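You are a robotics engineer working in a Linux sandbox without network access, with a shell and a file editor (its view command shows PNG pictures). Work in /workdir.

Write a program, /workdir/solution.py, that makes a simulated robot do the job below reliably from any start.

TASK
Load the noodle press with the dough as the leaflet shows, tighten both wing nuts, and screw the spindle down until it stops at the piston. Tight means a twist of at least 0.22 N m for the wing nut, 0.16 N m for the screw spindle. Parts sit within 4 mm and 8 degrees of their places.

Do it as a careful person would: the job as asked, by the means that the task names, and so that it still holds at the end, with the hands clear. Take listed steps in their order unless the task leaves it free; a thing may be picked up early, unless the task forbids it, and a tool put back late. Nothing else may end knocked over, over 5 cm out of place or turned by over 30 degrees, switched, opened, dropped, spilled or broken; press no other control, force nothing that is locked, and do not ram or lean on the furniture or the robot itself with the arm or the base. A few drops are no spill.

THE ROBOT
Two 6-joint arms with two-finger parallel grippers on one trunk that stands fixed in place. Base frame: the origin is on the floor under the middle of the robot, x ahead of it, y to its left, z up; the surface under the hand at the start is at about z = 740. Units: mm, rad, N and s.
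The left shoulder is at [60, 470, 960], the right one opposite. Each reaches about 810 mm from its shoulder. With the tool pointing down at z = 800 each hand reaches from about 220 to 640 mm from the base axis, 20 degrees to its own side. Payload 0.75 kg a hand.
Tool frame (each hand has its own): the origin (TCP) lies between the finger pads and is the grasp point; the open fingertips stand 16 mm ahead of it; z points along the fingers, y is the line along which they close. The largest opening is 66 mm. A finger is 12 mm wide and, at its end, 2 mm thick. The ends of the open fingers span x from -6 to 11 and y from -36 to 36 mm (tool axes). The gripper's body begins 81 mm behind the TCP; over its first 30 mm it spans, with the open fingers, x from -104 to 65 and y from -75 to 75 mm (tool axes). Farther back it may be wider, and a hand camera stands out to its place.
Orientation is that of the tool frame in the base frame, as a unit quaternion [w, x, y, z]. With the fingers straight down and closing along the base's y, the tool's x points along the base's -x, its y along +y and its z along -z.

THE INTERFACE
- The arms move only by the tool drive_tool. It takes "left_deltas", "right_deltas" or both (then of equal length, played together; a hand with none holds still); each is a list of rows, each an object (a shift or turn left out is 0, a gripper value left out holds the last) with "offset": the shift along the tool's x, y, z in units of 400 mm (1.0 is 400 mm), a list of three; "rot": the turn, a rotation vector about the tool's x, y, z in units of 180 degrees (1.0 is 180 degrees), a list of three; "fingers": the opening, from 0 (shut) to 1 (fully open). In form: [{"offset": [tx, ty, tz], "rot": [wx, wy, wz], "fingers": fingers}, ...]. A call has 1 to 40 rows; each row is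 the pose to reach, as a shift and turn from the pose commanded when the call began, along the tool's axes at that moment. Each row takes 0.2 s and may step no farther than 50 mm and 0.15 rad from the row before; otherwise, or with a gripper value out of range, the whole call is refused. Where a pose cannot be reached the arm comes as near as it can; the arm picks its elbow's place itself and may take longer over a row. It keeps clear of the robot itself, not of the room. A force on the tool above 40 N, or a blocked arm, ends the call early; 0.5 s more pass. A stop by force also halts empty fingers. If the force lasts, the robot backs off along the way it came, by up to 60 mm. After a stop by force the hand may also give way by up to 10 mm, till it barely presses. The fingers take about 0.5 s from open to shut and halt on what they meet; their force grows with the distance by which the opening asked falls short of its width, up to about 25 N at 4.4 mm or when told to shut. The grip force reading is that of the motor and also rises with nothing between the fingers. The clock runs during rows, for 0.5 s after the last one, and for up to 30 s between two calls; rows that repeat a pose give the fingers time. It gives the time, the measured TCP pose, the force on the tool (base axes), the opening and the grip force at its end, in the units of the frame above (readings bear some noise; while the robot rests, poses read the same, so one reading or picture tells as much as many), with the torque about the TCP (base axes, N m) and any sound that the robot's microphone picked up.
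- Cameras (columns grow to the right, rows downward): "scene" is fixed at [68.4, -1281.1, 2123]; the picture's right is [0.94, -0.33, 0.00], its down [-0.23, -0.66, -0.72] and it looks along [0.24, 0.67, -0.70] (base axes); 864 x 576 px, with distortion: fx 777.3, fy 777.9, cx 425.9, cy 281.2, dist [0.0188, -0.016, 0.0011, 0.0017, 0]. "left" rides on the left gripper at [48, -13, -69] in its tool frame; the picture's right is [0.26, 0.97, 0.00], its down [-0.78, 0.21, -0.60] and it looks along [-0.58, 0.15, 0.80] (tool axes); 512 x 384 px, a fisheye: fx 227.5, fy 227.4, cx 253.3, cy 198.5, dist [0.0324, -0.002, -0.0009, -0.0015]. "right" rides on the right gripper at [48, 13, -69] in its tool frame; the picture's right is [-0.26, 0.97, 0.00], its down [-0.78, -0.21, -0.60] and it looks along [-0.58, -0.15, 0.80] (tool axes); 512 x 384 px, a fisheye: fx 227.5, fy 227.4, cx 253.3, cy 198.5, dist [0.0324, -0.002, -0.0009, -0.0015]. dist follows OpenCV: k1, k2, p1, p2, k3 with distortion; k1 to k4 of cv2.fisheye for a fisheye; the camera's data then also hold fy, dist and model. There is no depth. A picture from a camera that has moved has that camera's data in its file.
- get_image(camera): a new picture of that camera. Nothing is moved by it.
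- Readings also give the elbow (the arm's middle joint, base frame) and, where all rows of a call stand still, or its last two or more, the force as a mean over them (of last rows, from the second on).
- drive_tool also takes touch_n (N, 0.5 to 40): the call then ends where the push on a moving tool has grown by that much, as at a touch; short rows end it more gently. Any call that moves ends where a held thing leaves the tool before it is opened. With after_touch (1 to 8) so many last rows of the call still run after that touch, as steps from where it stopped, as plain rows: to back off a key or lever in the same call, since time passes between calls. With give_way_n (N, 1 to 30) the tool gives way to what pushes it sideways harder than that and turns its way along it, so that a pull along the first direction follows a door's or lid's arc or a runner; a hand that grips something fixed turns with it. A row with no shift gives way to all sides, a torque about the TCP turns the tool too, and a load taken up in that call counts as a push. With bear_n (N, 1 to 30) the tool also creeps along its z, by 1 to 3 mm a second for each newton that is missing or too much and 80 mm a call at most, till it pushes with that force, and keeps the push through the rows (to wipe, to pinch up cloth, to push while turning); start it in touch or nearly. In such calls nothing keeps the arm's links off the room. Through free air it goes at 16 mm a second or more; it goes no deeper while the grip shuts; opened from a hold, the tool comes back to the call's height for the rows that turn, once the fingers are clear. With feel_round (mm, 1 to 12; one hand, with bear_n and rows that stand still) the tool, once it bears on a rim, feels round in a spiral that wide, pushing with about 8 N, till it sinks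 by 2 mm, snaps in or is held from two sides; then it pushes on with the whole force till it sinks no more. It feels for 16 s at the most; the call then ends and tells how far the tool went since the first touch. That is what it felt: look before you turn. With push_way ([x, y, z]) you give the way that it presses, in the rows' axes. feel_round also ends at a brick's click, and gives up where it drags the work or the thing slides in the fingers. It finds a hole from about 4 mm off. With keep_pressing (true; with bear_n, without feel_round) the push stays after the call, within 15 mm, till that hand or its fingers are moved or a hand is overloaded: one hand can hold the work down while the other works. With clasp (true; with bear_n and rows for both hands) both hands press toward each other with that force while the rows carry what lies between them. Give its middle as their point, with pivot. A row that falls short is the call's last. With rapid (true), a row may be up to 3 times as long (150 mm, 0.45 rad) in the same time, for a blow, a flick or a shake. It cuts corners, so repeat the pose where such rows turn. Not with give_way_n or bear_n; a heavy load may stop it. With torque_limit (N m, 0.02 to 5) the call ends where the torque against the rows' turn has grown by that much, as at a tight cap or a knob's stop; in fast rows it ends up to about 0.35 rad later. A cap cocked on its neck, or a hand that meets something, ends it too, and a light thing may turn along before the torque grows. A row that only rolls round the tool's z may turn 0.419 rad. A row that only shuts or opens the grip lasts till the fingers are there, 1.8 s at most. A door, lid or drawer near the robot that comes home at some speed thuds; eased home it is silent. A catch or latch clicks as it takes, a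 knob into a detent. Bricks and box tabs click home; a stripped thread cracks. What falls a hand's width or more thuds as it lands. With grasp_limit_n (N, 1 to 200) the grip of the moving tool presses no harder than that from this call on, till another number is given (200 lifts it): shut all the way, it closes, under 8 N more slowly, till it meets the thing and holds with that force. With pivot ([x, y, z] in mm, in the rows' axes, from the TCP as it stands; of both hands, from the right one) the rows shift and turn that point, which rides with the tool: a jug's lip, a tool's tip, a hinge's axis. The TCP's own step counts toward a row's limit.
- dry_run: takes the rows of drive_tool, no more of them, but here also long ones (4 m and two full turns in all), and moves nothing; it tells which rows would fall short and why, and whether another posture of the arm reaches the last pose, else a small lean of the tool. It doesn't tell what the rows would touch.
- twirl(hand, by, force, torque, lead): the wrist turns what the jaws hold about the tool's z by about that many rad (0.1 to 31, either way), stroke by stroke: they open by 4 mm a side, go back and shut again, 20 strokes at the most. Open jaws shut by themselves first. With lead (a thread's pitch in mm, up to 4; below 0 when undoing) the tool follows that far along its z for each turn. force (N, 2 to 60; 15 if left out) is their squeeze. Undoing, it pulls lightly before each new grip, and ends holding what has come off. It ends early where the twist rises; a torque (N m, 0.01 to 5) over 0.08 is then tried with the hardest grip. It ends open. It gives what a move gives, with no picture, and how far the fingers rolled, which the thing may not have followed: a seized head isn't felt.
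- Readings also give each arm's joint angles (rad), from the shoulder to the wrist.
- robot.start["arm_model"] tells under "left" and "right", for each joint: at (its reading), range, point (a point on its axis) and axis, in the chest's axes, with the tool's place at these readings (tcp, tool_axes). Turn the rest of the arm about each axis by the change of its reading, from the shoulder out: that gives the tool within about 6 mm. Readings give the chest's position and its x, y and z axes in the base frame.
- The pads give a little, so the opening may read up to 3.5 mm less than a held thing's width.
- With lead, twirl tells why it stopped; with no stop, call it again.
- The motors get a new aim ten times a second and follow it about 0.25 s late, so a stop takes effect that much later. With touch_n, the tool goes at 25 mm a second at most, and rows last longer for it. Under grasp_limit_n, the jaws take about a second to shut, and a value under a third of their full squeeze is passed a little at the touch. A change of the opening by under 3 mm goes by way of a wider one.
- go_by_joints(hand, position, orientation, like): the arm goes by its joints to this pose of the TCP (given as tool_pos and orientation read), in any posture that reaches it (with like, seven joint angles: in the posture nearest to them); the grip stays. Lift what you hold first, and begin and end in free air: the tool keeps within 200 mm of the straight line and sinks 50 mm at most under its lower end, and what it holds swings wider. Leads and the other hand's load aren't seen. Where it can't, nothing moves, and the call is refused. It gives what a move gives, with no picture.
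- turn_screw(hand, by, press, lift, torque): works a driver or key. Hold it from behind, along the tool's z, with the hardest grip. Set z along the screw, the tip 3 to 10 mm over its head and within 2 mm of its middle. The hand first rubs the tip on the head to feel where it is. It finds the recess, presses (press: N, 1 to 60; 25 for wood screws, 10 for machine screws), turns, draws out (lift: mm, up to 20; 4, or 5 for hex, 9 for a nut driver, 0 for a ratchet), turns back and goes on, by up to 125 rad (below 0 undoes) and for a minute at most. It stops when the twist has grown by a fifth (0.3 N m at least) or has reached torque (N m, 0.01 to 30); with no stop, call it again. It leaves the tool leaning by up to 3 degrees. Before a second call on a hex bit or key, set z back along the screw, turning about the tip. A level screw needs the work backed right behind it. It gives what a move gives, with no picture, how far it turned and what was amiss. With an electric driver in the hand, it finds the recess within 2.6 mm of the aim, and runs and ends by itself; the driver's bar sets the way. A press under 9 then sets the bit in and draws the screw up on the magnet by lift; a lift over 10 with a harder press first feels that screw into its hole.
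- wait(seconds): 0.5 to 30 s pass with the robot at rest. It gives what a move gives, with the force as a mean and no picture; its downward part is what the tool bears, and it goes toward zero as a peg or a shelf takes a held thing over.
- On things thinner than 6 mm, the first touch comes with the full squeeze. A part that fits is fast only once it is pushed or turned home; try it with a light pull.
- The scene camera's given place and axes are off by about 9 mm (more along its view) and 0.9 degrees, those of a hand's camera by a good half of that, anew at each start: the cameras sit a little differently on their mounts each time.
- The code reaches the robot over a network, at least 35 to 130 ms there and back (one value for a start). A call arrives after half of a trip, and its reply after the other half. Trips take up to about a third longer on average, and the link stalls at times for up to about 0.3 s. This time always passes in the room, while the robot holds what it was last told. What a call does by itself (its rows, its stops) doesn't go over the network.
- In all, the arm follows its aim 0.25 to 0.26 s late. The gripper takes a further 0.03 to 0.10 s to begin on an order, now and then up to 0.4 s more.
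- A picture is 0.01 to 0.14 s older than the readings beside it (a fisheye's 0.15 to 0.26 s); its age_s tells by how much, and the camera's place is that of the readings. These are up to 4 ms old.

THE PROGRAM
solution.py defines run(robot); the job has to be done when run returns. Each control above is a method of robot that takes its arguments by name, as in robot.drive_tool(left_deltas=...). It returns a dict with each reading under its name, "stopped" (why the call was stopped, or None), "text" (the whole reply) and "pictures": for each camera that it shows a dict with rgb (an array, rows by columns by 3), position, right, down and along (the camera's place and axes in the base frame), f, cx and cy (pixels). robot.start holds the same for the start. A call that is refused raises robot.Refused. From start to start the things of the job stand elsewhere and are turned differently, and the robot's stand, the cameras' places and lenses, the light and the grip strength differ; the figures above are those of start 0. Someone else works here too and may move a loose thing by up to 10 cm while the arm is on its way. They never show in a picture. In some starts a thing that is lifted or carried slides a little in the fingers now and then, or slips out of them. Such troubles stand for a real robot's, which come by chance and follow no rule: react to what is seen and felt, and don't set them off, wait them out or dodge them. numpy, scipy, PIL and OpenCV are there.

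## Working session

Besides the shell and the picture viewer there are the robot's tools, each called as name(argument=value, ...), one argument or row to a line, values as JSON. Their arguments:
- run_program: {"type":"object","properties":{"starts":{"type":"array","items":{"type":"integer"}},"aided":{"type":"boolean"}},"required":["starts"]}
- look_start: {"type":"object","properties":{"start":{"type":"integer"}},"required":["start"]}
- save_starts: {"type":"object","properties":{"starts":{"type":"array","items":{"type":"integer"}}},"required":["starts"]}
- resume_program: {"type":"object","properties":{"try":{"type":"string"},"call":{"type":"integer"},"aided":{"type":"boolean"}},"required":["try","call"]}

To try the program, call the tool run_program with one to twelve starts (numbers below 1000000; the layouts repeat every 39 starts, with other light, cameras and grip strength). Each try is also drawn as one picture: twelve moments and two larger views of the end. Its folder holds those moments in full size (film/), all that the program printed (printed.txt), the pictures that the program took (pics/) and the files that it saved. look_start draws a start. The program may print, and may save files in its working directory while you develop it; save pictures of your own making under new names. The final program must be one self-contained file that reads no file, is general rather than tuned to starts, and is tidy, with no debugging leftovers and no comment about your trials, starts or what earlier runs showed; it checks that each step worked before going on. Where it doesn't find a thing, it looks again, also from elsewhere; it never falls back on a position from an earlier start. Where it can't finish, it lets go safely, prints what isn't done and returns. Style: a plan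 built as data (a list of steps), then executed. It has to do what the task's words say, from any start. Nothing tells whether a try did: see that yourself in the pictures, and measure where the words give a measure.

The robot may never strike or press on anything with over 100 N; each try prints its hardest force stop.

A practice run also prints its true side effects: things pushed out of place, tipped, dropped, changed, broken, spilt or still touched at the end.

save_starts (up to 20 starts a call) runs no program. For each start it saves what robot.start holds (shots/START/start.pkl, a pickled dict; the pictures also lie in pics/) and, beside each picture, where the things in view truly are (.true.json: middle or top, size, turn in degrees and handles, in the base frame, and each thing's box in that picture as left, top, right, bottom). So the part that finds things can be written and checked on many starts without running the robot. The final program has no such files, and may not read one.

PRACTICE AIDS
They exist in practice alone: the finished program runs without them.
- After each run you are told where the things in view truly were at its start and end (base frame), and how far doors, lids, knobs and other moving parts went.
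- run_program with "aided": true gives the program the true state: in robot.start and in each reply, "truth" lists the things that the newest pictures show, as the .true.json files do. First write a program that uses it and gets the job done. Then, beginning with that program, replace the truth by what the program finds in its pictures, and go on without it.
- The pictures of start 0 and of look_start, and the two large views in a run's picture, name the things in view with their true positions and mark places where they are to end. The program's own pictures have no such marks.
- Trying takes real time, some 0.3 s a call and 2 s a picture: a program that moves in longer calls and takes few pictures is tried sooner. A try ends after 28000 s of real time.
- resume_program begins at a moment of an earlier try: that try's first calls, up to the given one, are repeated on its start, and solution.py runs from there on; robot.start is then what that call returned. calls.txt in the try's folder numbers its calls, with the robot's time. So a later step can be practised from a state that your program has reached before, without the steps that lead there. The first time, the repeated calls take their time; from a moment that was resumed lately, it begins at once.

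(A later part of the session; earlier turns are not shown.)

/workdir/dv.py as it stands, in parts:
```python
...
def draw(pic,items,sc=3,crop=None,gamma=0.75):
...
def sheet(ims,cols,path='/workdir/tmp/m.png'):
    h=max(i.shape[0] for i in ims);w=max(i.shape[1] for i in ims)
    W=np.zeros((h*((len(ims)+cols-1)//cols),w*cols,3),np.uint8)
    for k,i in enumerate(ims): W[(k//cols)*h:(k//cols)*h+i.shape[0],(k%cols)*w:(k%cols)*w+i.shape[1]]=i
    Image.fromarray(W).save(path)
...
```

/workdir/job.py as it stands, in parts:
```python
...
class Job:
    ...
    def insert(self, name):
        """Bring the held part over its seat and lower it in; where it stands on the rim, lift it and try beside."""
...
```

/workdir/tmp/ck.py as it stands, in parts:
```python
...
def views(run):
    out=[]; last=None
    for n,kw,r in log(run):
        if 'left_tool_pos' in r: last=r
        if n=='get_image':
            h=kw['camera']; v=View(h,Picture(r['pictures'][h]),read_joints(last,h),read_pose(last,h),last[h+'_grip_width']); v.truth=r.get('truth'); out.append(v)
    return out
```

```bash
cd /workdir && cat tmp/p_all.txt | cut -c1-220; sed -n '/STEP 2/,$p' runs/035_start66/trace.txt | cut -c1-200 | head -70
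```

```text
0 l4/-49(46,65) l6/-21(23,200) l8/-35(11,19) l7/-35(12,29) | 2 -140,-120,0 | r12/0(14,12) r11/0(14,13) r9/-14(16,0) l6/35(16,0)  t 2 1 0
1 l4/-49(18,146) l10/-14(12,37) l9/-14(10,17) r8/-28(17,74) | 2 -100,-100,0 | r12/0(12,10) r11/-7(17,13) r12/0(13,0) l8/-42(41,7)  t 1 0 0
2 l4/-49(43,67) l6/-21(23,197) l8/-35(13,73) l8/-35(11,28) | 2 -120,-120,0 | r12/0(13,10) r11/-7(15,16) r12/0(12,9) l3/-43s9(55,12)  t 2 3 0
3 l4/-49(42,75) l10/-14(20,185) l9/-14(13,64) l9/-28(44,29) [bar l2/42s4 [ 400. -400.]] | 3 -140,-160,0 | r12/0(15,13) r11/-7(18,22) r12/0(11,10) l8/-42(45,0)  t 2 5 1
4 l4/-49(43,61) l10/-14(22,44) r11/7(10,19) r11/7(15,88) | 2 -60,-40,0 | r12/0(20,12) r11/-7(13,11) r12/0(13,11) l7/28(14,0)  t 2 0 0
5 l4/-49(46,66) l10/-14(9,31) l9/-14(19,19) l9/-14(43,15) | 2 -100,-100,0 | r10/0(16,0) r11/-7(13,12) r12/0(16,12) l8/-35(18,0)  t 1 0 0
6 l4/-49(44,65) l10/-14(13,40) l9/-14(21,51) r8/-28(14,80) | 2 -80,-100,14 | r10/-14(13,1) r11/0(17,12) r12/0(18,0) l8/-42(45,-0)  t 1 0 0
7 l4/-49(50,16) l10/-14(10,32) l9/-14(13,80) l9/-14(40,14) | 2 -100,-100,0 | r12/0(13,12) r11/-7(18,12) r12/0(20,11) l8/-35(46,0)  t 1 0 0
8 l8/0(18,136) l12/0(24,60) l11/0(12,20) l11/0(11,16) | 2 -100,-120,0 | r12/0(19,64) r11/0(18,12) r12/0(15,0) l9/-21(31,11)  t 1 0 0
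9 l4/-49(47,63) l4/63(18,130) l9/-14(21,65) l9/-21(41,32) | 2 -100,-100,0 | r12/0(19,13) r11/-14(23,114) r12/0(20,12) l7/35(16,0)  t 2 0 0
10 l4/-49(50,18) l10/-14(22,203) l9/-14(13,76) l9/-28(12,33) | 2 -140,-160,0 | r12/0(17,12) r9/-28(15,24) r12/0(13,0) l6/-49(44,0)  t 1 0 0
11 l4/-49(41,69) l10/-14(10,35) l7/35(11,17) r8/-28(16,81) | 2 -80,-100,14 | r12/0(15,59) r11/0(13,3) r12/0(12,10) l7/-49(16,0)  t 2 1 0
12 l4/-49(44,71) l10/-14(21,197) l9/-14(10,20) l9/-21(12,17) [bar NONE [ 370. -400.]] | 2 -140,-160,0 | r12/0(15,13) r11/-7(12,10) r11/-7(23,1) l8/-35(17,-0)  t 2 3 1
13 l4/-49(47,19) l10/-14(11,33) l9/-14(14,78) l9/-21(11,34) [nut 1 NONE [ 370. -400.]] | 3 -140,-160,0 | r12/0(12,11) r11/-7(16,14) r12/0(13,20) l8/-35(17,-0)  t 1 3 0
14 l4/-49(41,69) l7/-21(13,28) l9/-14(14,51) r8/-28(14,80) | 2 -60,-120,14 | r7/0s6(14,10) r11/0(16,66) r12/0(17,12) l3/-36s10(55,12)  t 1 4 1
15 l4/-49(51,48) r10/-14(12,49) l8/-35(21,61) r10/-14(16,44) | 2 -60,-80,0 | r12/0(17,12) r11/0(15,13) r12/0(16,0) l1/-57s7(16,56)  t 1 2 0
16 l0/63(17,27) r11/-7(10,28) r10/-21(14,67) r11/-7(13,21) | 2 -40,-40,14 | r12/0(14,11) r11/-7(18,14) r12/0(11,10) l7/-56(15,8)  t 1 0 0
17 l7/0(24,242) l10/-14(11,28) l10/7(20,50) l10/7(14,17) | 3 -80,-80,0 | r12/0(17,0) r5/-35s5(15,34) r9/0s6(12,1) l9/-28(15,-0)  t 1 0 1
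18 l3/-49(48,135) r6/-21(12,31) l7/-42(17,57) r9/-35(15,71) [nut 1 l6/42 [ 370. -400.]] | 3 -100,-100,0 | r11/0(15,0) r11/0(16,16) r12/0(14,58) l7/-56(49,8)  t 2 5 0
19 l3/-49(20,153) r6/-21(12,31) r8/-35(13,16) r9/-35(14,11) | 2 -100,-100,0 | r12/0(22,11) r11/-14(22,57) r12/0(12,10) l7/-56(44,5)  t 1 0 0
20 l7/0(25,251) l11/7(21,202) l10/7(20,81) l10/-14(13,16) | 2 -80,-80,0 | r12/0(12,10) r11/-7(17,63) r12/0(12,10) l9/-28(15,-0)  t 1 0 0
21 l4/-49(43,62) r11/7(14,100) l9/-21(22,55) r10/-7(14,81) | 2 -60,-40,0 | r12/0(12,10) r11/-7(23,68) r12/0(12,10) l9/-35(44,0)  t 1 0 0
22 l4/-49(44,66) l10/-14(11,35) l9/-14(11,16) r8/-28(16,73) | 2 -100,-100,0 | r12/0(16,11) r11/-7(12,11) r12/0(12,10) l8/-35(46,0)  t 2 0 0
23 l7/0(28,291) l11/7(21,185) l10/7(11,26) l10/-7(16,16) | 2 -120,-140,0 | r12/0(14,-0) r10/-7(39,13) r5/0s-12(28,1) l9/-28(18,0)  t 2 0 1
24 l7/0(24,232) l11/7(10,31) l10/7(19,72) l10/-7(43,37) | 2 -120,-140,0 | r12/0(14,21) r11/-7(13,12) r12/0(20,0) l9/-35(42,-0)  t 1 0 0
25 l3/-49(42,63) l2/49(17,128) l7/-42(18,18) r9/-35(11,24) | 2 -100,-100,0 | r12/0(11,10) r11/0(23,21) r12/0(12,10) l7/-56(49,7)  t 2 0 1
26 l8/0(28,198) l12/0(9,29) l10/-14(14,17) l9/-28(41,60) [nut 1 NONE [ 370. -400.]] | 2 -100,-200,0 | r11/0(13,12) r11/-7(20,0) r12/0(13,0) l8/-35(24,0)  t 1 3 0
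27 l-1/63(35,27) r5/63(11,17) r9/-14(10,19) r10/-21(10,20) | 2 -100,-40,0 | r12/0(21,11) r11/0(24,64) r12/0(11,9) l2/-43s9(55,11)  t 1 5 0
28 l4/-49(39,72) l10/-14(10,32) l9/-21(45,60) l9/-14(39,14) | 2 -100,-100,0 | r12/0(18,11) r8/0s6(19,2) r12/0(14,0) l8/-42(45,0)  t 1 0 1
29 l3/-49(47,19) l5/63(37,7) l7/-42(10,20) r6/-49(16,15) [nut 1 NONE [ 400. -400.]] | 2 -140,-160,0 | r5/-21s6(13,-0) r11/0(15,15) r12/0(14,11) l6/-56(17,-0)  t 4 4 0
30 l7/0(23,222) l11/7(23,234) l10/7(22,64) r7/-42(13,70) | 3 -120,-140,0 | r12/0(16,-0) r8/-35(14,27) r12/0(12,9) l9/-28(16,0)  t 1 0 0
31 l4/-49(48,17) l10/-14(22,216) l9/-14(20,77) l9/-14(45,35) | 2 -120,-80,14 | r12/0(13,11) r10/-14(44,20) r12/0(13,13) l9/-28(43,0)  t 1 1 0
32 l4/0(26,226) l11/7(22,206) l10/7(13,71) l10/-14(13,38) | 3 -80,-240,14 | r6/-42(20,62) r7/-14s6(49,30) r12/0(12,1) l6/-56(55,8)  t 1 2 1
33 l4/-49(47,64) l6/-21(23,193) l8/-35(13,15) l8/-35(13,16) | 2 -120,-120,0 | r7/0s-6(12,13) r8/0s6(41,22) r12/0(11,10) l7/-49(17,0)  t 2 0 1
34 l4/-49(46,20) l4/63(12,27) l8/-35(11,14) l7/-42(13,25) | 2 -140,-200,0 | r10/-14(12,15) r7/-14s6(13,29) r12/0(18,11) l7/-56(48,0)  t 2 0 1
35 l3/-49(49,18) l4/63(12,43) l7/-42(16,52) l7/-42(11,23) | 2 -140,-160,0 | r12/0(19,64) r9/-28(12,25) r12/0(13,0) l6/-63(18,7)  t 2 0 0
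36 l4/-49(41,68) l10/-14(11,27) l9/-14(19,77) r8/-28(15,76) | 2 -140,-80,0 | r12/0(14,11) r9/7(24,50) r12/0(12,10) l9/-28(14,0)  t 2 3 0
37 l7/0(25,231) l11/7(21,195) l10/7(17,17) l9/-21(15,66) | 2 -40,-200,0 | r11/-7(11,10) r10/0(42,53) r11/-7(30,1) l4/-49s4(56,11)  t 1 5 1
38 l3/-49(49,17) r6/-21(15,28) l7/-42(20,52) r9/-35(16,22) | 2 -100,-100,0 | r7/-14s6(24,65) r11/0(17,73) r12/0(13,0) l7/-56(49,8)  t 1 0 1
#33 t50 STEP 2 lay the disc in the ring
#33 t50  plan disc left merit -0.5 lean 63 side 0 yaw -10
#36 t82   sight disc p15 0.81 [605.8 251.8] -90.0 d [-1.1  1.3] TRUE [605.0, 245.0] z40.0 yaw61.0 tilt0
#37 t85   alight hop30 [ 0.3 -0.4 -0.5 -0.   0.   0.3] F [-8.4, 1.0, 3.8]
#38 t85   sight disc p16 0.53 [607.3 251.4] -90.0 d [ 1.5 -0.4] TRUE [605.0, 245.0] z40.0 yaw61.0 tilt0
#39 t87   grip [(51.4, 29.3)] F [[-5.9, 0.2, 2.5]]
#41 t89   held disc p17 0.51 0.57 0.62  d [-0.2  0.1 -0.1 -0.1 -0.1  0.2]  tilt 0.6 TRUE [607.0, 245.0] z74.0 yaw60.0 tilt1
#43 t97   held disc p18 0.08 0.16 0.67 MOVED d [-4.   0.3  5.3 -3.2  0.2  7.5]  tilt 7.8 TRUE [520.0, -80.0] z117.0 yaw140.0 tilt8
#43 t97   sight stand p18 0.42 [523.  -75.3] 0.4 d [0.1 0.7] 
#44 t100   alight hop10 [-0.2  1.  -4.   0.5  0.4 -0. ] F [-2.7, 5.0, 1.7]
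#45 t100   held disc p19 0.74 0.74 0.73  d [-0.2 -0.1  0.   0.   0.   0. ]  tilt 0.6 TRUE [511.0, -77.0] z105.0 yaw140.0 tilt0
#45 t100   sight stand p19 0.50 [522.7 -75.6] 0.3 d [-0.3 -0.4] 
#46 t102   alight hop10 [ 1.3  0.   3.6 -0.2 -0.4 -0. ] F [-5.1, 5.2, 4.3]
#47 t104   alight hop10 [ 0.6  0.7  3.7 -0.4 -0.5  0. ] F [-6.5, 9.4, 5.3]
#48 t106   alight hop10 [ 1.  -0.4  3.4 -0.1 -0.2 -0.2] F [-3.3, 4.6, 3.9]
#49 t108   alight hop10 [ 1.8 -1.9  2.9  0.2 -0.5  0.1] F [-6.2, 9.3, 7.4]
#50 t110   alight hop10 [ 0.5 -0.3  3.7 -0.2 -0.3  0.1] F [-6.2, 9.3, 6.0]
#51 t112   alight hop10 [-1.5 -0.3  3.6 -0.3  0.1 -0.1] F [-5.0, 7.9, 7.2]
#54 t114   sight stand p20 0.57 [523.1 -74.8] 0.6 d [0.4 0.8] 
#54 t114   rider disc p20 0.02 0.01 0.37 NONE tilt 0.1 TRUE [514.0, -79.0] z67.0 yaw128.0 tilt42
#57 t120   sight stand p21 0.74 [523.9 -74.8] 0.5 d [0.8 0. ] 
#57 t120   rider disc p21 0.06 0.06 0.51 MOVED d [ -6.7  -1.2 -14.3  -1.2   4.4   0. ] [-6.7 -1.2 68.7] tilt 4.6 TRUE [514.0, -79.0] z67.0 yaw128.0 tilt42
#59 t124   sight stand p22 0.75 [524.1 -75.3] 0.8 d [ 0.2 -0.4] 
#59 t124   rider disc p22 0.07 0.22 0.52 MOVED d [-0.3 -2.7 10.9 -6.5  4.6 -0. ] [-0.3 -2.7 93.9] tilt 8.0 TRUE [514.0, -79.0] z67.0 yaw128.0 tilt42
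#61 t130   sight stand p23 0.76 [524.  -75.4] 0.7 d [-0.1 -0.1] 
#61 t130   rider disc p23 0.0 0.05 0.55 MOVED d [ -6.2   0.2 -15.5  -0.3   5.1   0. ] [-6.2  0.2 67.5] tilt 5.3 TRUE [514.0, -79.0] z67.0 yaw128.0 tilt42
#62 t132 RECOVER the disc does not sit right
#63 t132   sight stand p24 0.71 [524.  -75.1] 0.8 d [-0.   0.3] 
#63 t132   rider disc p24 0.55 0.56 0.56  d [-0.1  0.  -0.2  0.   0.  -0. ] [-6.3  0.2 67.2] tilt 5.3 TRUE [514.0, -79.0] z67.0 yaw128.0 tilt42
#65 t136   sight stand p25 0.69 [523.9 -75. ] 0.6 d [-0.1  0.2] 
#65 t136   rider disc p25 0.26 0.45 0.55 MOVED d [-1.2 -1.5  0.1 -1.5  0.1  0.1] [-7.4 -1.4 67.6] tilt 5.7 TRUE [514.0, -79.0] z67.0 yaw128.0 tilt42
#67 t140   sight stand p26 0.69 [523.9 -75.2] 0.8 d [ 0.  -0.3] 
#67 t140   rider disc p26 0.0 0.0 0.0 NONE tilt 5.3 TRUE [514.0, -79.0] z67.0 yaw128.0 tilt42
#69 t146   sight stand p27 0.72 [523.8 -75.3] 0.6 d [-0.1 -0.1] 
#69 t146   rider disc p27 0.43 0.41 0.43  d [-0.  0. -0.  0.  0. -0.] [-6.2  0.2 67.5] tilt 5.3 TRUE [514.0, -79.0] z67.0 yaw128.0 tilt42
#70 t148 RECOVER there is no room to take hold of the disc
#71 t148   sight stand p28 0.74 [523.6 -75.1] 0.8 d [-0.2  0.2] 
#71 t148   rider disc p28 0.49 0.47 0.47  d [-0.1  0.  -0.1 -0.   0.  -0. ] [-6.3  0.2 67.3] tilt 5.3 TRUE [514.0, -79.0] z67.0 yaw128.0 tilt42
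#73 t152   sight stand p29 0.69 [523.  -74.5] 0.8 d [-0.6  0.6] 
#73 t152   rider disc p29 0.21 0.45 0.53 MOVED d [-1.  -0.5 -1.4 -0.3  0.4  0. ] [-7.2 -0.3 66.1] tilt 5.7 TRUE [514.0, -79.0] z67.0 yaw128.0 tilt42
#75 t156   sight stand p30 0.69 [523.6 -75.3] 0.8 d [ 0.6 -0.9] 
#75 t156   rider disc p30 0.0 0.0 0.0 NONE tilt 5.3 TRUE [514.0, -79.0] z67.0 yaw128.0 tilt42
#77 t162   sight stand p31 0.72 [523.6 -75.3] 0.9 d [-0.  0.] 
#77 t162   rider disc p31 0.39 0.41 0.47 NONE tilt 5.3 TRUE [514.0, -79.0] z67.0 yaw128.0 tilt42
#84 t180   sight disc p34 0.41 [525.5 -69.7] -0.0 d [ 9.5 -1.7] TRUE [514.0, -79.0] z67.0 yaw128.0 tilt42
#84 t180   sight disc p34 0.47 [524.3 -69.7] 0.0 d [-1.2  0. ] TRUE [514.0, -79.0] z67.0 yaw128.0 tilt42
#84 t180   sight disc p34 0.52 [522.9 -70.5] -0.0 d [-1.4 -0.8] TRUE [514.0, -79.0] z67.0 yaw128.0 tilt42
#84 t180  find disc True
#84 t180 RECOVER there is no room to take hold of the disc
#84 t180 RECOVER there is no room to take hold of the disc
#84 t180 FAILED there is no room to take hold of the disc
```

```bash
cd /workdir && sed -n '/STEP 12/,$p' runs/035_start65/trace.txt | cut -c1-190 | head -150
```

```text
#362 t660 STEP 12 set the spindle into the bar
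#362 t660  plan spindle left merit 8.2 lean -35 side 0 yaw 140
#367 t669   sight spindle p84 0.73 [502.5 379.7] -21.8 d [-2.6  0.6] TRUE [504.0, 378.0] z0.0 yaw-22.0 tilt0
#368 t672   alight hop30 [ 0.8  0.8 -0.5 -0.  -0.6  0.3] F [1.1, -0.7, 2.3]
#369 t672   sight spindle p85 0.66 [502.7 379.7] -21.7 d [ 0.2 -0. ] TRUE [504.0, 378.0] z0.0 yaw-22.0 tilt0
#370 t673   grip [(17.7, 32.5)] F [[1.6, -1.1, 3.5]]
#372 t675   held spindle p86 0.01 0.09 0.12 NONE tilt 0.5 TRUE [503.0, 376.0] z-1.0 yaw-22.0 tilt4
#374 t677 RECOVER the spindle is not to be made out in the fingers
#381 t691   sight spindle p89 0.69 [504.8 373.2] 158.0 d [-11.2   5.2] TRUE [503.0, 376.0] z-1.0 yaw-22.0 tilt4
#381 t691   sight spindle p89 0.76 [504.5 373.9] 158.1 d [-0.4  0.7] TRUE [503.0, 376.0] z-1.0 yaw-22.0 tilt4
#381 t691   sight spindle p89 0.68 [504.6 374. ] 158.0 d [0.1 0. ] TRUE [503.0, 376.0] z-1.0 yaw-22.0 tilt4
#381 t691  find spindle True
#381 t691  plan spindle left merit 8.2 lean -35 side 0 yaw 140
#384 t697   sight spindle p90 0.72 [502.2 374.4] -21.8 d [-2.4  0.4] TRUE [503.0, 376.0] z-1.0 yaw-22.0 tilt4
#385 t700   alight hop30 [ 0.9  0.5 -0.8  0.  -0.5  0.3] F [2.0, -0.7, 2.6]
#386 t700   sight spindle p91 0.68 [502.1 374.7] -21.8 d [-0.1  0.4] TRUE [503.0, 376.0] z-1.0 yaw-22.0 tilt4
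#387 t701   grip [(17.9, 33.0)] F [[-1.7, 0.8, 3.8]]
#389 t703   held spindle p92 0.75 0.75 0.74  d [-0.  -0.4  0.2 -0.   0.  -0.1]  tilt 0.2 TRUE [503.0, 376.0] z34.0 yaw-22.0 tilt4
#391 t710   held spindle p93 0.53 0.59 0.61 MOVED d [ 0.6  0.4  2.3 -1.5  0.9  1.7]  tilt 1.2 TRUE [394.0, -41.0] z237.0 yaw140.0 tilt2
#391 t710   sight stand p93 0.73 [373.7 -78.5] 2.1 d [ 3.  -1.6] 
#393 t715   alight hop10 [ 0.2 -0.1 -2.2  0.3  0.2  0.3] F [6.1, -11.9, 1.4]
#394 t715   held spindle p94 0.65 0.65 0.68  d [-0.   0.1 -0.  -0.   0.  -0.1]  tilt 0.2 TRUE [369.0, -77.0] z209.0 yaw140.0 tilt1
#394 t715   sight stand p94 0.82 [373.5 -79.4] 1.9 d [-0.3 -0.9] 
#395 t717   alight hop15 [ 0.4 -0.2  0.7 -0.1 -0.2  0.1] F [5.9, -12.5, 1.4]
#396 t717   held spindle p95 0.66 0.66 0.67  d [-0.   0.1  0.  -0.1  0.  -0. ]  tilt 0.4 TRUE [369.0, -78.0] z196.0 yaw139.0 tilt1
#400 t721   sight stand p96 0.77 [373.6 -79.7] 2.0 d [ 0.1 -0.3] 
#400 t721   rider spindle p96 0.75 0.75 0.76  d [ 0.2 -0.3 -0.6  0.4  0.3 -0. ] [  0.7  -0.1 187.4] tilt 0.4 TRUE [369.0, -78.0] z188.0 yaw140.0 tilt0
#400 t721 STEP 13 screw the spindle down to the piston
#404 t736   sight stand p97 0.49 [371.9 -77.5] 2.0 d [-1.6  2.2] 
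#404 t736   rider spindle p97 0.68 0.67 0.68  d [-0.2  0.2  0.9 -0.5 -0.3 -0.5] [  0.5   0.1 188.2] tilt 0.4 TRUE [369.0, -78.0] z188.0 yaw140.0 tilt0
#405 t739   alight hop31 [ 1.  -0.1  2.7  0.1 -0.  -0.2] F [6.7, 8.4, 2.2]
#406 t742   grip [(18.2, 13.1)] F [[4.6, 4.6, -0.1]]
#407 t745   roll 2.62 stop False T [0.05, -0.04, 0.07] F [5.1, 4.1, -0.6] miss [-0.4 -0.4  0.6] w 18.2
#411 t750   sight stand p98 0.69 [372.7 -76.9] 4.2 d [0.8 0.6] 
#411 t750   rider spindle p98 0.68 0.69 0.69  d [-0.4 -0.3  0.7 -0.  -0.5  0.7] [  0.1  -0.1 188.2] tilt 0.8 TRUE [369.0, -78.0] z187.0 yaw-10.0 tilt0
#412 t753   alight hop29 [-1.3  0.9  0.9 -0.1 -0.1  0.3] F [5.4, 9.5, 2.3]
#413 t755   alight hop10 [-1.   1.   2.4  0.  -0.2  0.3] F [5.7, 7.9, 2.4]
#414 t758   grip [(18.3, 13.1)] F [[3.6, 4.6, -0.2]]
#415 t762   roll 3.22 stop False T [-0.08, 0.14, 0.1] F [1.9, 3.8, -0.2] miss [-3.4 -0.4  1.2] w 18.3
#419 t769   alight hop29 [ 0.6  0.3  0.7  0.  -0.2  0.1] F [7.0, 9.3, 1.8]
#420 t772   grip [(17.9, 15.9)] F [[1.3, 2.9, -0.5]]
#421 t775   roll 3.15 stop False T [-0.02, 0.05, 0.08] F [0.5, 2.7, 0.1] miss [-4.6 -0.   0.1] w 17.9
#425 t782   alight hop29 [ 0.   0.7  1.4  0.1 -0.  -0. ] F [6.4, 8.7, 2.2]
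#426 t785   grip [(18.2, 12.6)] F [[4.7, 6.0, 1.4]]
#427 t788   roll 3.16 stop False T [-0.03, -0.04, 0.12] F [-1.5, -0.1, 0.0] miss [-4.3 -0.3  0.6] w 18.2
#431 t793   sight stand p99 0.72 [371.8 -78.4] 5.6 d [-0.9 -1.4] 
#431 t793   rider spindle p99 0.69 0.7 0.7  d [ 0.   0.3  0.2 -0.5 -0.1  0.7] [  0.5   0.5 185.5] tilt 0.6 TRUE [369.0, -78.0] z185.0 yaw167.0 tilt0
#432 t796   alight hop29 [ 0.3  0.3  2.4  0.2 -0.3  0. ] F [4.9, 8.5, 2.7]
#433 t799   grip [(18.3, 12.9)] F [[6.0, 10.2, 2.3]]
#434 t802   roll 3.19 stop False T [-0.1, 0.02, 0.12] F [1.9, 3.7, -0.2] miss [-2.5  0.9 -0.2] w 18.3
#438 t810   alight hop29 [ 0.2  0.2  1.8  0.3 -0.3 -0. ] F [5.4, 7.9, 2.1]
#439 t812   grip [(18.3, 16.0)] F [[3.3, 6.0, 1.1]]
#440 t816   roll 3.15 stop False T [-0.01, -0.01, 0.06] F [-0.2, 2.4, -0.4] miss [-2.7  0.8 -0.2] w 18.3
#444 t823   alight hop29 [ 0.3  0.7  2.3  0.2 -0.1  0. ] F [6.5, 8.4, 2.7]
#445 t826   grip [(18.2, 12.4)] F [[3.9, 5.9, -0.4]]
#446 t829   roll 3.17 stop False T [-0.16, 0.1, 0.09] F [3.6, 4.6, 0.3] miss [-2.7  0.9  0.5] w 18.2
#450 t834   sight stand p100 0.69 [371.4 -78.7] 2.8 d [-0.4 -0.3] 
#450 t834   rider spindle p100 0.65 0.65 0.66  d [-0.2  0.   0.4 -0.2 -0.4  0.3] [  0.3   0.2 183. ] tilt 0.7 TRUE [369.0, -78.0] z182.0 yaw-13.0 tilt0
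#451 t837   alight hop27 [ 0.1  0.7  0.7  0.2 -0.  -0.1] F [6.5, 8.3, 1.8]
#452 t840   grip [(18.3, 12.0)] F [[5.9, 9.1, 1.3]]
#453 t843   roll 3.11 stop False T [-0.04, 0.05, 0.11] F [2.5, 4.2, 0.3] miss [-2.3  1.1 -0.2] w 18.3
#457 t851   alight hop29 [ 0.4 -0.3  0.4 -0.1 -0.1 -0.5] F [5.7, 8.3, 2.6]
#458 t853   grip [(18.3, 12.6)] F [[6.9, 10.2, 1.4]]
#459 t856   roll 3.15 stop False T [-0.02, -0.03, 0.09] F [1.0, 2.4, -1.3] miss [-2.3  1.4 -0. ] w 18.3
#463 t864   alight hop29 [-0.1  0.6  1.8  0.1  0.1 -0.5] F [5.3, 7.5, 0.4]
#464 t867   grip [(18.1, 13.2)] F [[3.3, 7.5, 1.8]]
#465 t870   roll 3.16 stop False T [0.01, 0.01, 0.1] F [2.8, 5.4, -0.4] miss [-1.6  1.4  1. ] w 18.1
#469 t875   sight stand p101 0.68 [371.9 -77.5] 5.0 d [0.5 1.2] 
#469 t875   rider spindle p101 0.69 0.7 0.71  d [ 0.1  0.4  0.2 -0.5 -0.   2.9] [  0.7   0.6 180.2] tilt 0.6 TRUE [369.0, -78.0] z180.0 yaw172.0 tilt0
#470 t878   alight hop29 [ 0.5 -0.1  1.5 -0.1  0.1  0.2] F [5.7, 8.2, 2.8]
#471 t881   grip [(18.4, 12.9)] F [[2.8, 4.7, -0.5]]
#472 t884   roll 3.26 stop False T [-0.09, 0.09, 0.07] F [3.4, 4.7, -0.5] miss [-1.8  0.   0.5] w 18.4
#476 t892   alight hop30 [-0.2  0.4  0.9  0.1  0.1  0.2] F [6.1, 9.0, 3.1]
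#477 t894   grip [(18.2, 12.6)] F [[2.8, 5.9, -0.4]]
#478 t898   roll 3.15 stop False T [0.03, 0.01, 0.1] F [1.5, 1.7, -0.2] miss [-2.5  0.1  0.6] w 18.2
#482 t905   alight hop30 [-0.4  0.9  1.6  0.2  0.1  0.2] F [6.1, 8.3, 2.0]
#483 t908   grip [(18.4, 13.4)] F [[3.6, 6.5, -0.7]]
#484 t909   roll 3.16 stop True T [-0.03, -0.03, -0.26] F [0.7, -1.0, 0.1] miss [ 0. -0. -0.] w 18.5
#485 t910   grip [(17.6, 33.0)] F [[1.9, 3.5, 4.0]]
#486 t910   roll 0.12 stop False T [-0.01, -0.02, 0.39] F [-1.7, -2.1, -0.4] miss [-0.2  0.1 -0. ] w 17.7
#490 t914   sight stand p102 0.36 [371.9 -77.5] 5.0 d [0. 0.] 
#490 t914   sight stand p102 0.36 [371.9 -77.5] 5.0 d [0. 0.] 
#490 t914 RECOVER the stand is not where it was
#498 t930  find stand False
#525 t975   sight stand p117 0.67 [ 346.5 -189.7] -71.7 d [-5.5 -1.7] 
#525 t975   sight stand p117 0.72 [ 346.4 -190.2] -71.7 d [-0.2 -0.5] 
#525 t975   sight stand p117 0.74 [ 346.4 -190.3] -71.6 d [ 0.1 -0.1] 
#525 t975  find stand True
#525 t975   sight stand p117 0.75 [ 346.4 -190.2] -71.6 d [-0.   0.1] 
#525 t975   sight stand p117 0.73 [ 346.4 -190.4] -71.7 d [-0.  -0.2] 
#525 t975   sight stand p117 0.74 [ 346.4 -190.4] -71.6 d [ 0. -0.] 
#525 t975   sight stand p117 0.91 [ 346.6 -190.7] -71.6 d [ 0.2 -0.2] 
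#525 t975   sight stand p117 0.84 [ 346.8 -190.8] -71.6 d [ 0.2 -0.1] 
#525 t975   sight stand p117 0.62 [ 346.9 -190.8] -71.6 d [ 0.1 -0. ] 
#525 t975   sight stand p117 0.92 [ 347.  -190.8] -71.6 d [0.1 0. ] 
#525 t975   sight stand p117 0.86 [ 347.1 -190.7] -71.6 d [0.1 0.1] 
#525 t975   sight stand p117 0.98 [ 347.1 -190.7] -71.6 d [-0. -0.] 
#528 t986   sight stand p118 0.49 [ 345.9 -190.8] -71.7 d [-1.2 -0.1] 
#528 t986   rider spindle p118 0.76 0.79  d [ 0.2  0.3  0.8 -0.6  0.1 20.3] [  0.7   0.5 178.7] tilt 0.5 TRUE [345.0, -192.0] z178.0 yaw68.0 tilt0
#529 t990   alight hop32 [ 1.6 -0.7  0.2 -0.  -0.1 -0.3] F [0.4, -0.2, 2.5]
#530 t992   alight hop10 [ 0.5 -0.  -1.1  0.1 -0.  -0. ] F [1.7, 1.8, 1.8]
#531 t994   grip [(18.1, 16.4)] F [[-1.2, -1.1, 3.3]]
#532 t996   roll 1.50 stop True T [-0.1, 0.01, -0.07] F [-0.8, 1.5, 1.0] miss [ 0. -0.  0.] w 18.3
#533 t996   grip [(17.7, 33.2)] F [[-2.8, -0.1, -2.9]]
#534 t997   roll 0.12 stop False T [-0.03, 0.12, 0.72] F [1.6, -0.5, -0.6] miss [0.5 0.2 0.1] w 18.0
#538 t1001   sight stand p119 0.53 [ 345.2 -190. ] -75.2 d [-0.7  0.8] 
#538 t1001   rider spindle p119 0.21 0.73 0.73 MOVED d [-0.3 -0.5  0.8 -0.9 -0.2 25.6] [  0.2  -0.3 179.4] tilt 0.8 TRUE [343.0, -191.0] z178.0 yaw62.0 tilt0
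#538 t1001 STEP 14 slide the press back to its place
#538 t1001 RECOVER there is no room to take hold of the stand
#538 t1001 RECOVER there is no room to take hold of the stand
#538 t1001 RECOVER there is no room to take hold of the stand
#538 t1001 RECOVER there is no room to take hold of the stand
#538 t1001 FAILED there is no room to take hold of the stand
```

```bash
cd /workdir && sed -n '486,530p' runs/035_start65/calls.txt | cut -c1-200; ls runs/035_start65/ runs/035_start65/film | head -60
```

```text
486 910.5 s drive_tool
487 911.3 s drive_tool
488 912.6 s drive_tool
489 914.2 s drive_tool
490 914.2 s get_image
491 915.2 s go_by_joints
492 919.3 s drive_tool
493 920.5 s drive_tool
494 920.5 s get_image
495 924.1 s drive_tool
496 924.2 s get_image
497 929.9 s drive_tool
498 930.0 s get_image
499 937.4 s drive_tool
500 939.1 s drive_tool
501 940.3 s drive_tool
502 940.3 s get_image
503 942.9 s drive_tool
504 943.0 s get_image
505 946.1 s drive_tool
506 946.2 s get_image
507 949.6 s drive_tool
508 949.6 s get_image
509 951.6 s drive_tool
510 951.6 s get_image
511 955.0 s drive_tool
512 955.0 s get_image
513 958.8 s drive_tool
514 960.6 s drive_tool
515 960.6 s get_image
516 963.2 s drive_tool
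517 963.3 s get_image
518 966.4 s drive_tool
519 966.5 s get_image
520 969.9 s drive_tool
521 969.9 s get_image
522 971.9 s drive_tool
523 971.9 s get_image
524 975.3 s drive_tool
525 975.4 s get_image
526 985.1 s drive_tool
527 986.1 s drive_tool
528 986.1 s get_image
529 990.1 s drive_tool
530 992.0 s drive_tool
runs/035_start65/:
calls.txt
ck0.pkl
ck1.pkl
ck10.pkl
ck11.pkl
ck12.pkl
ck13.pkl
ck14.pkl
ck2.pkl
ck3.pkl
ck4.pkl
ck5.pkl
ck6.pkl
ck7.pkl
ck8.pkl
ck9.pkl
film
film.png
log.pkl
pics
printed.txt
solution.py
trace.txt

runs/035_start65/film:
00_0s.png
01_26s.png
02_94s.png
03_124s.png
04_186s.png
05_232s.png
06_331s.png
07_413s.png
08_572s.png
09_703s.png
10_919s.png
11_1006s.png
```

```bash
cd /workdir && cat tmp/v.py tmp/ck.py tmp/fn.sh; python3 tmp/v.py 035_start65 14 102,103,104,105 1 2>&1 | tail -3
```

```text
"""v.py RUN ck pic[,pic..] [scale] [crop] : draw the checkpoint's things over the pictures"""
import sys; sys.path.insert(0,'/workdir/tmp')
from ck import *
from dv import draw, sheet
run,k=sys.argv[1],int(sys.argv[2]); V=views(run); j=ck(run,k); w=j.world; ims=[]
sc=float(sys.argv[4]) if len(sys.argv)>4 else 1.3; crop=[int(x) for x in sys.argv[5].split(',')] if len(sys.argv)>5 else None
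for p in sys.argv[3].split(','):
    v=V[int(p)-1]; back=inverse(j.estimate.camera(v)); items=[]
    for name,pose in w.things().items():
        if name=='stand': items.append((Edges(v.picture,SHAPES[kind_of(name)],back@pose,w.scene(v,name)).pixels,(255,0,0)))
    items.append((Edges(v.picture,fingers_shape(v.width),inverse(j.estimate.mount(v.hand))).pixels,(0,255,0)))
    ims.append(draw(v.picture,items,sc,crop))
sheet(ims,2)
"""load a dev checkpoint offline"""
import sys,pickle; sys.path.insert(0,'/workdir')
import job as J
from job import *
import geo,kin,est,parts,arm,find,world,plan
np.set_printoptions(precision=1, suppress=True, linewidth=220)
DEG=np.array([1,1,1,57.3,57.3,57.3])
class Un(pickle.Unpickler):
    def persistent_load(s,n): return None if n=='SPY' else getattr(J,n)
def ck(run,k): return Un(open(f'/workdir/runs/{run}/ck{k}.pkl','rb')).load()[0]
def log(run):
    L=pickle.load(open(f'/workdir/runs/{run}/log.pkl','rb'))
    for n,kw,r in L:
        for p in (r.get('pictures') or {}).values():
            if p['rgb'].ndim<3: p['rgb']=cv2.imdecode(p['rgb'],1)
    return L
def views(run):
    out=[]; last=None
    for n,kw,r in log(run):
        if 'left_tool_pos' in r: last=r
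        if n=='get_image':
            h=kw['camera']; v=View(h,Picture(r['pictures'][h]),read_joints(last,h),read_pose(last,h),last[h+'_grip_width']); v.truth=r.get('truth'); out.append(v)
    return out
p () 
{ 
    echo "== $1";
    awk -v a=$2 -v b=$3 '{n=substr($1,2)+0} n>=a&&n<=b' runs/$1/trace.txt | cut -c1-${4:-150}
}
```

```bash
cd /workdir && python3 tmp/v.py 035_start65 13 102,103,104,105 1 2>&1 | tail -3
```

```text
(no output)
```

View /workdir/tmp/m.png

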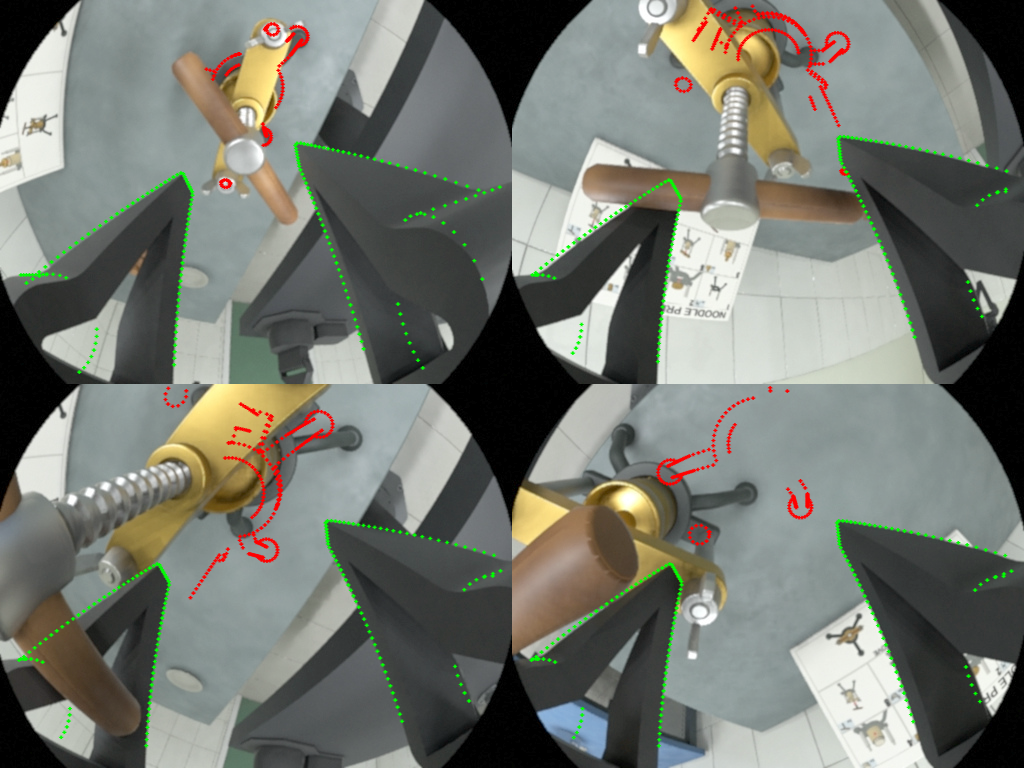

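```bash
cd /workdir && cat > tmp/d1.py <<'E'
import sys; sys.path.insert(0,'/workdir/tmp')
from ck import *
from dv import draw, sheet
V=views('035_start66'); ims=[]
for p in (17,18,19,20):
    v=V[p-1]; ims.append(draw(v.picture,[],2,[110,60,400,300]))
sheet(ims,2)
E
python3 tmp/d1.py
```

```text
(no output)
```

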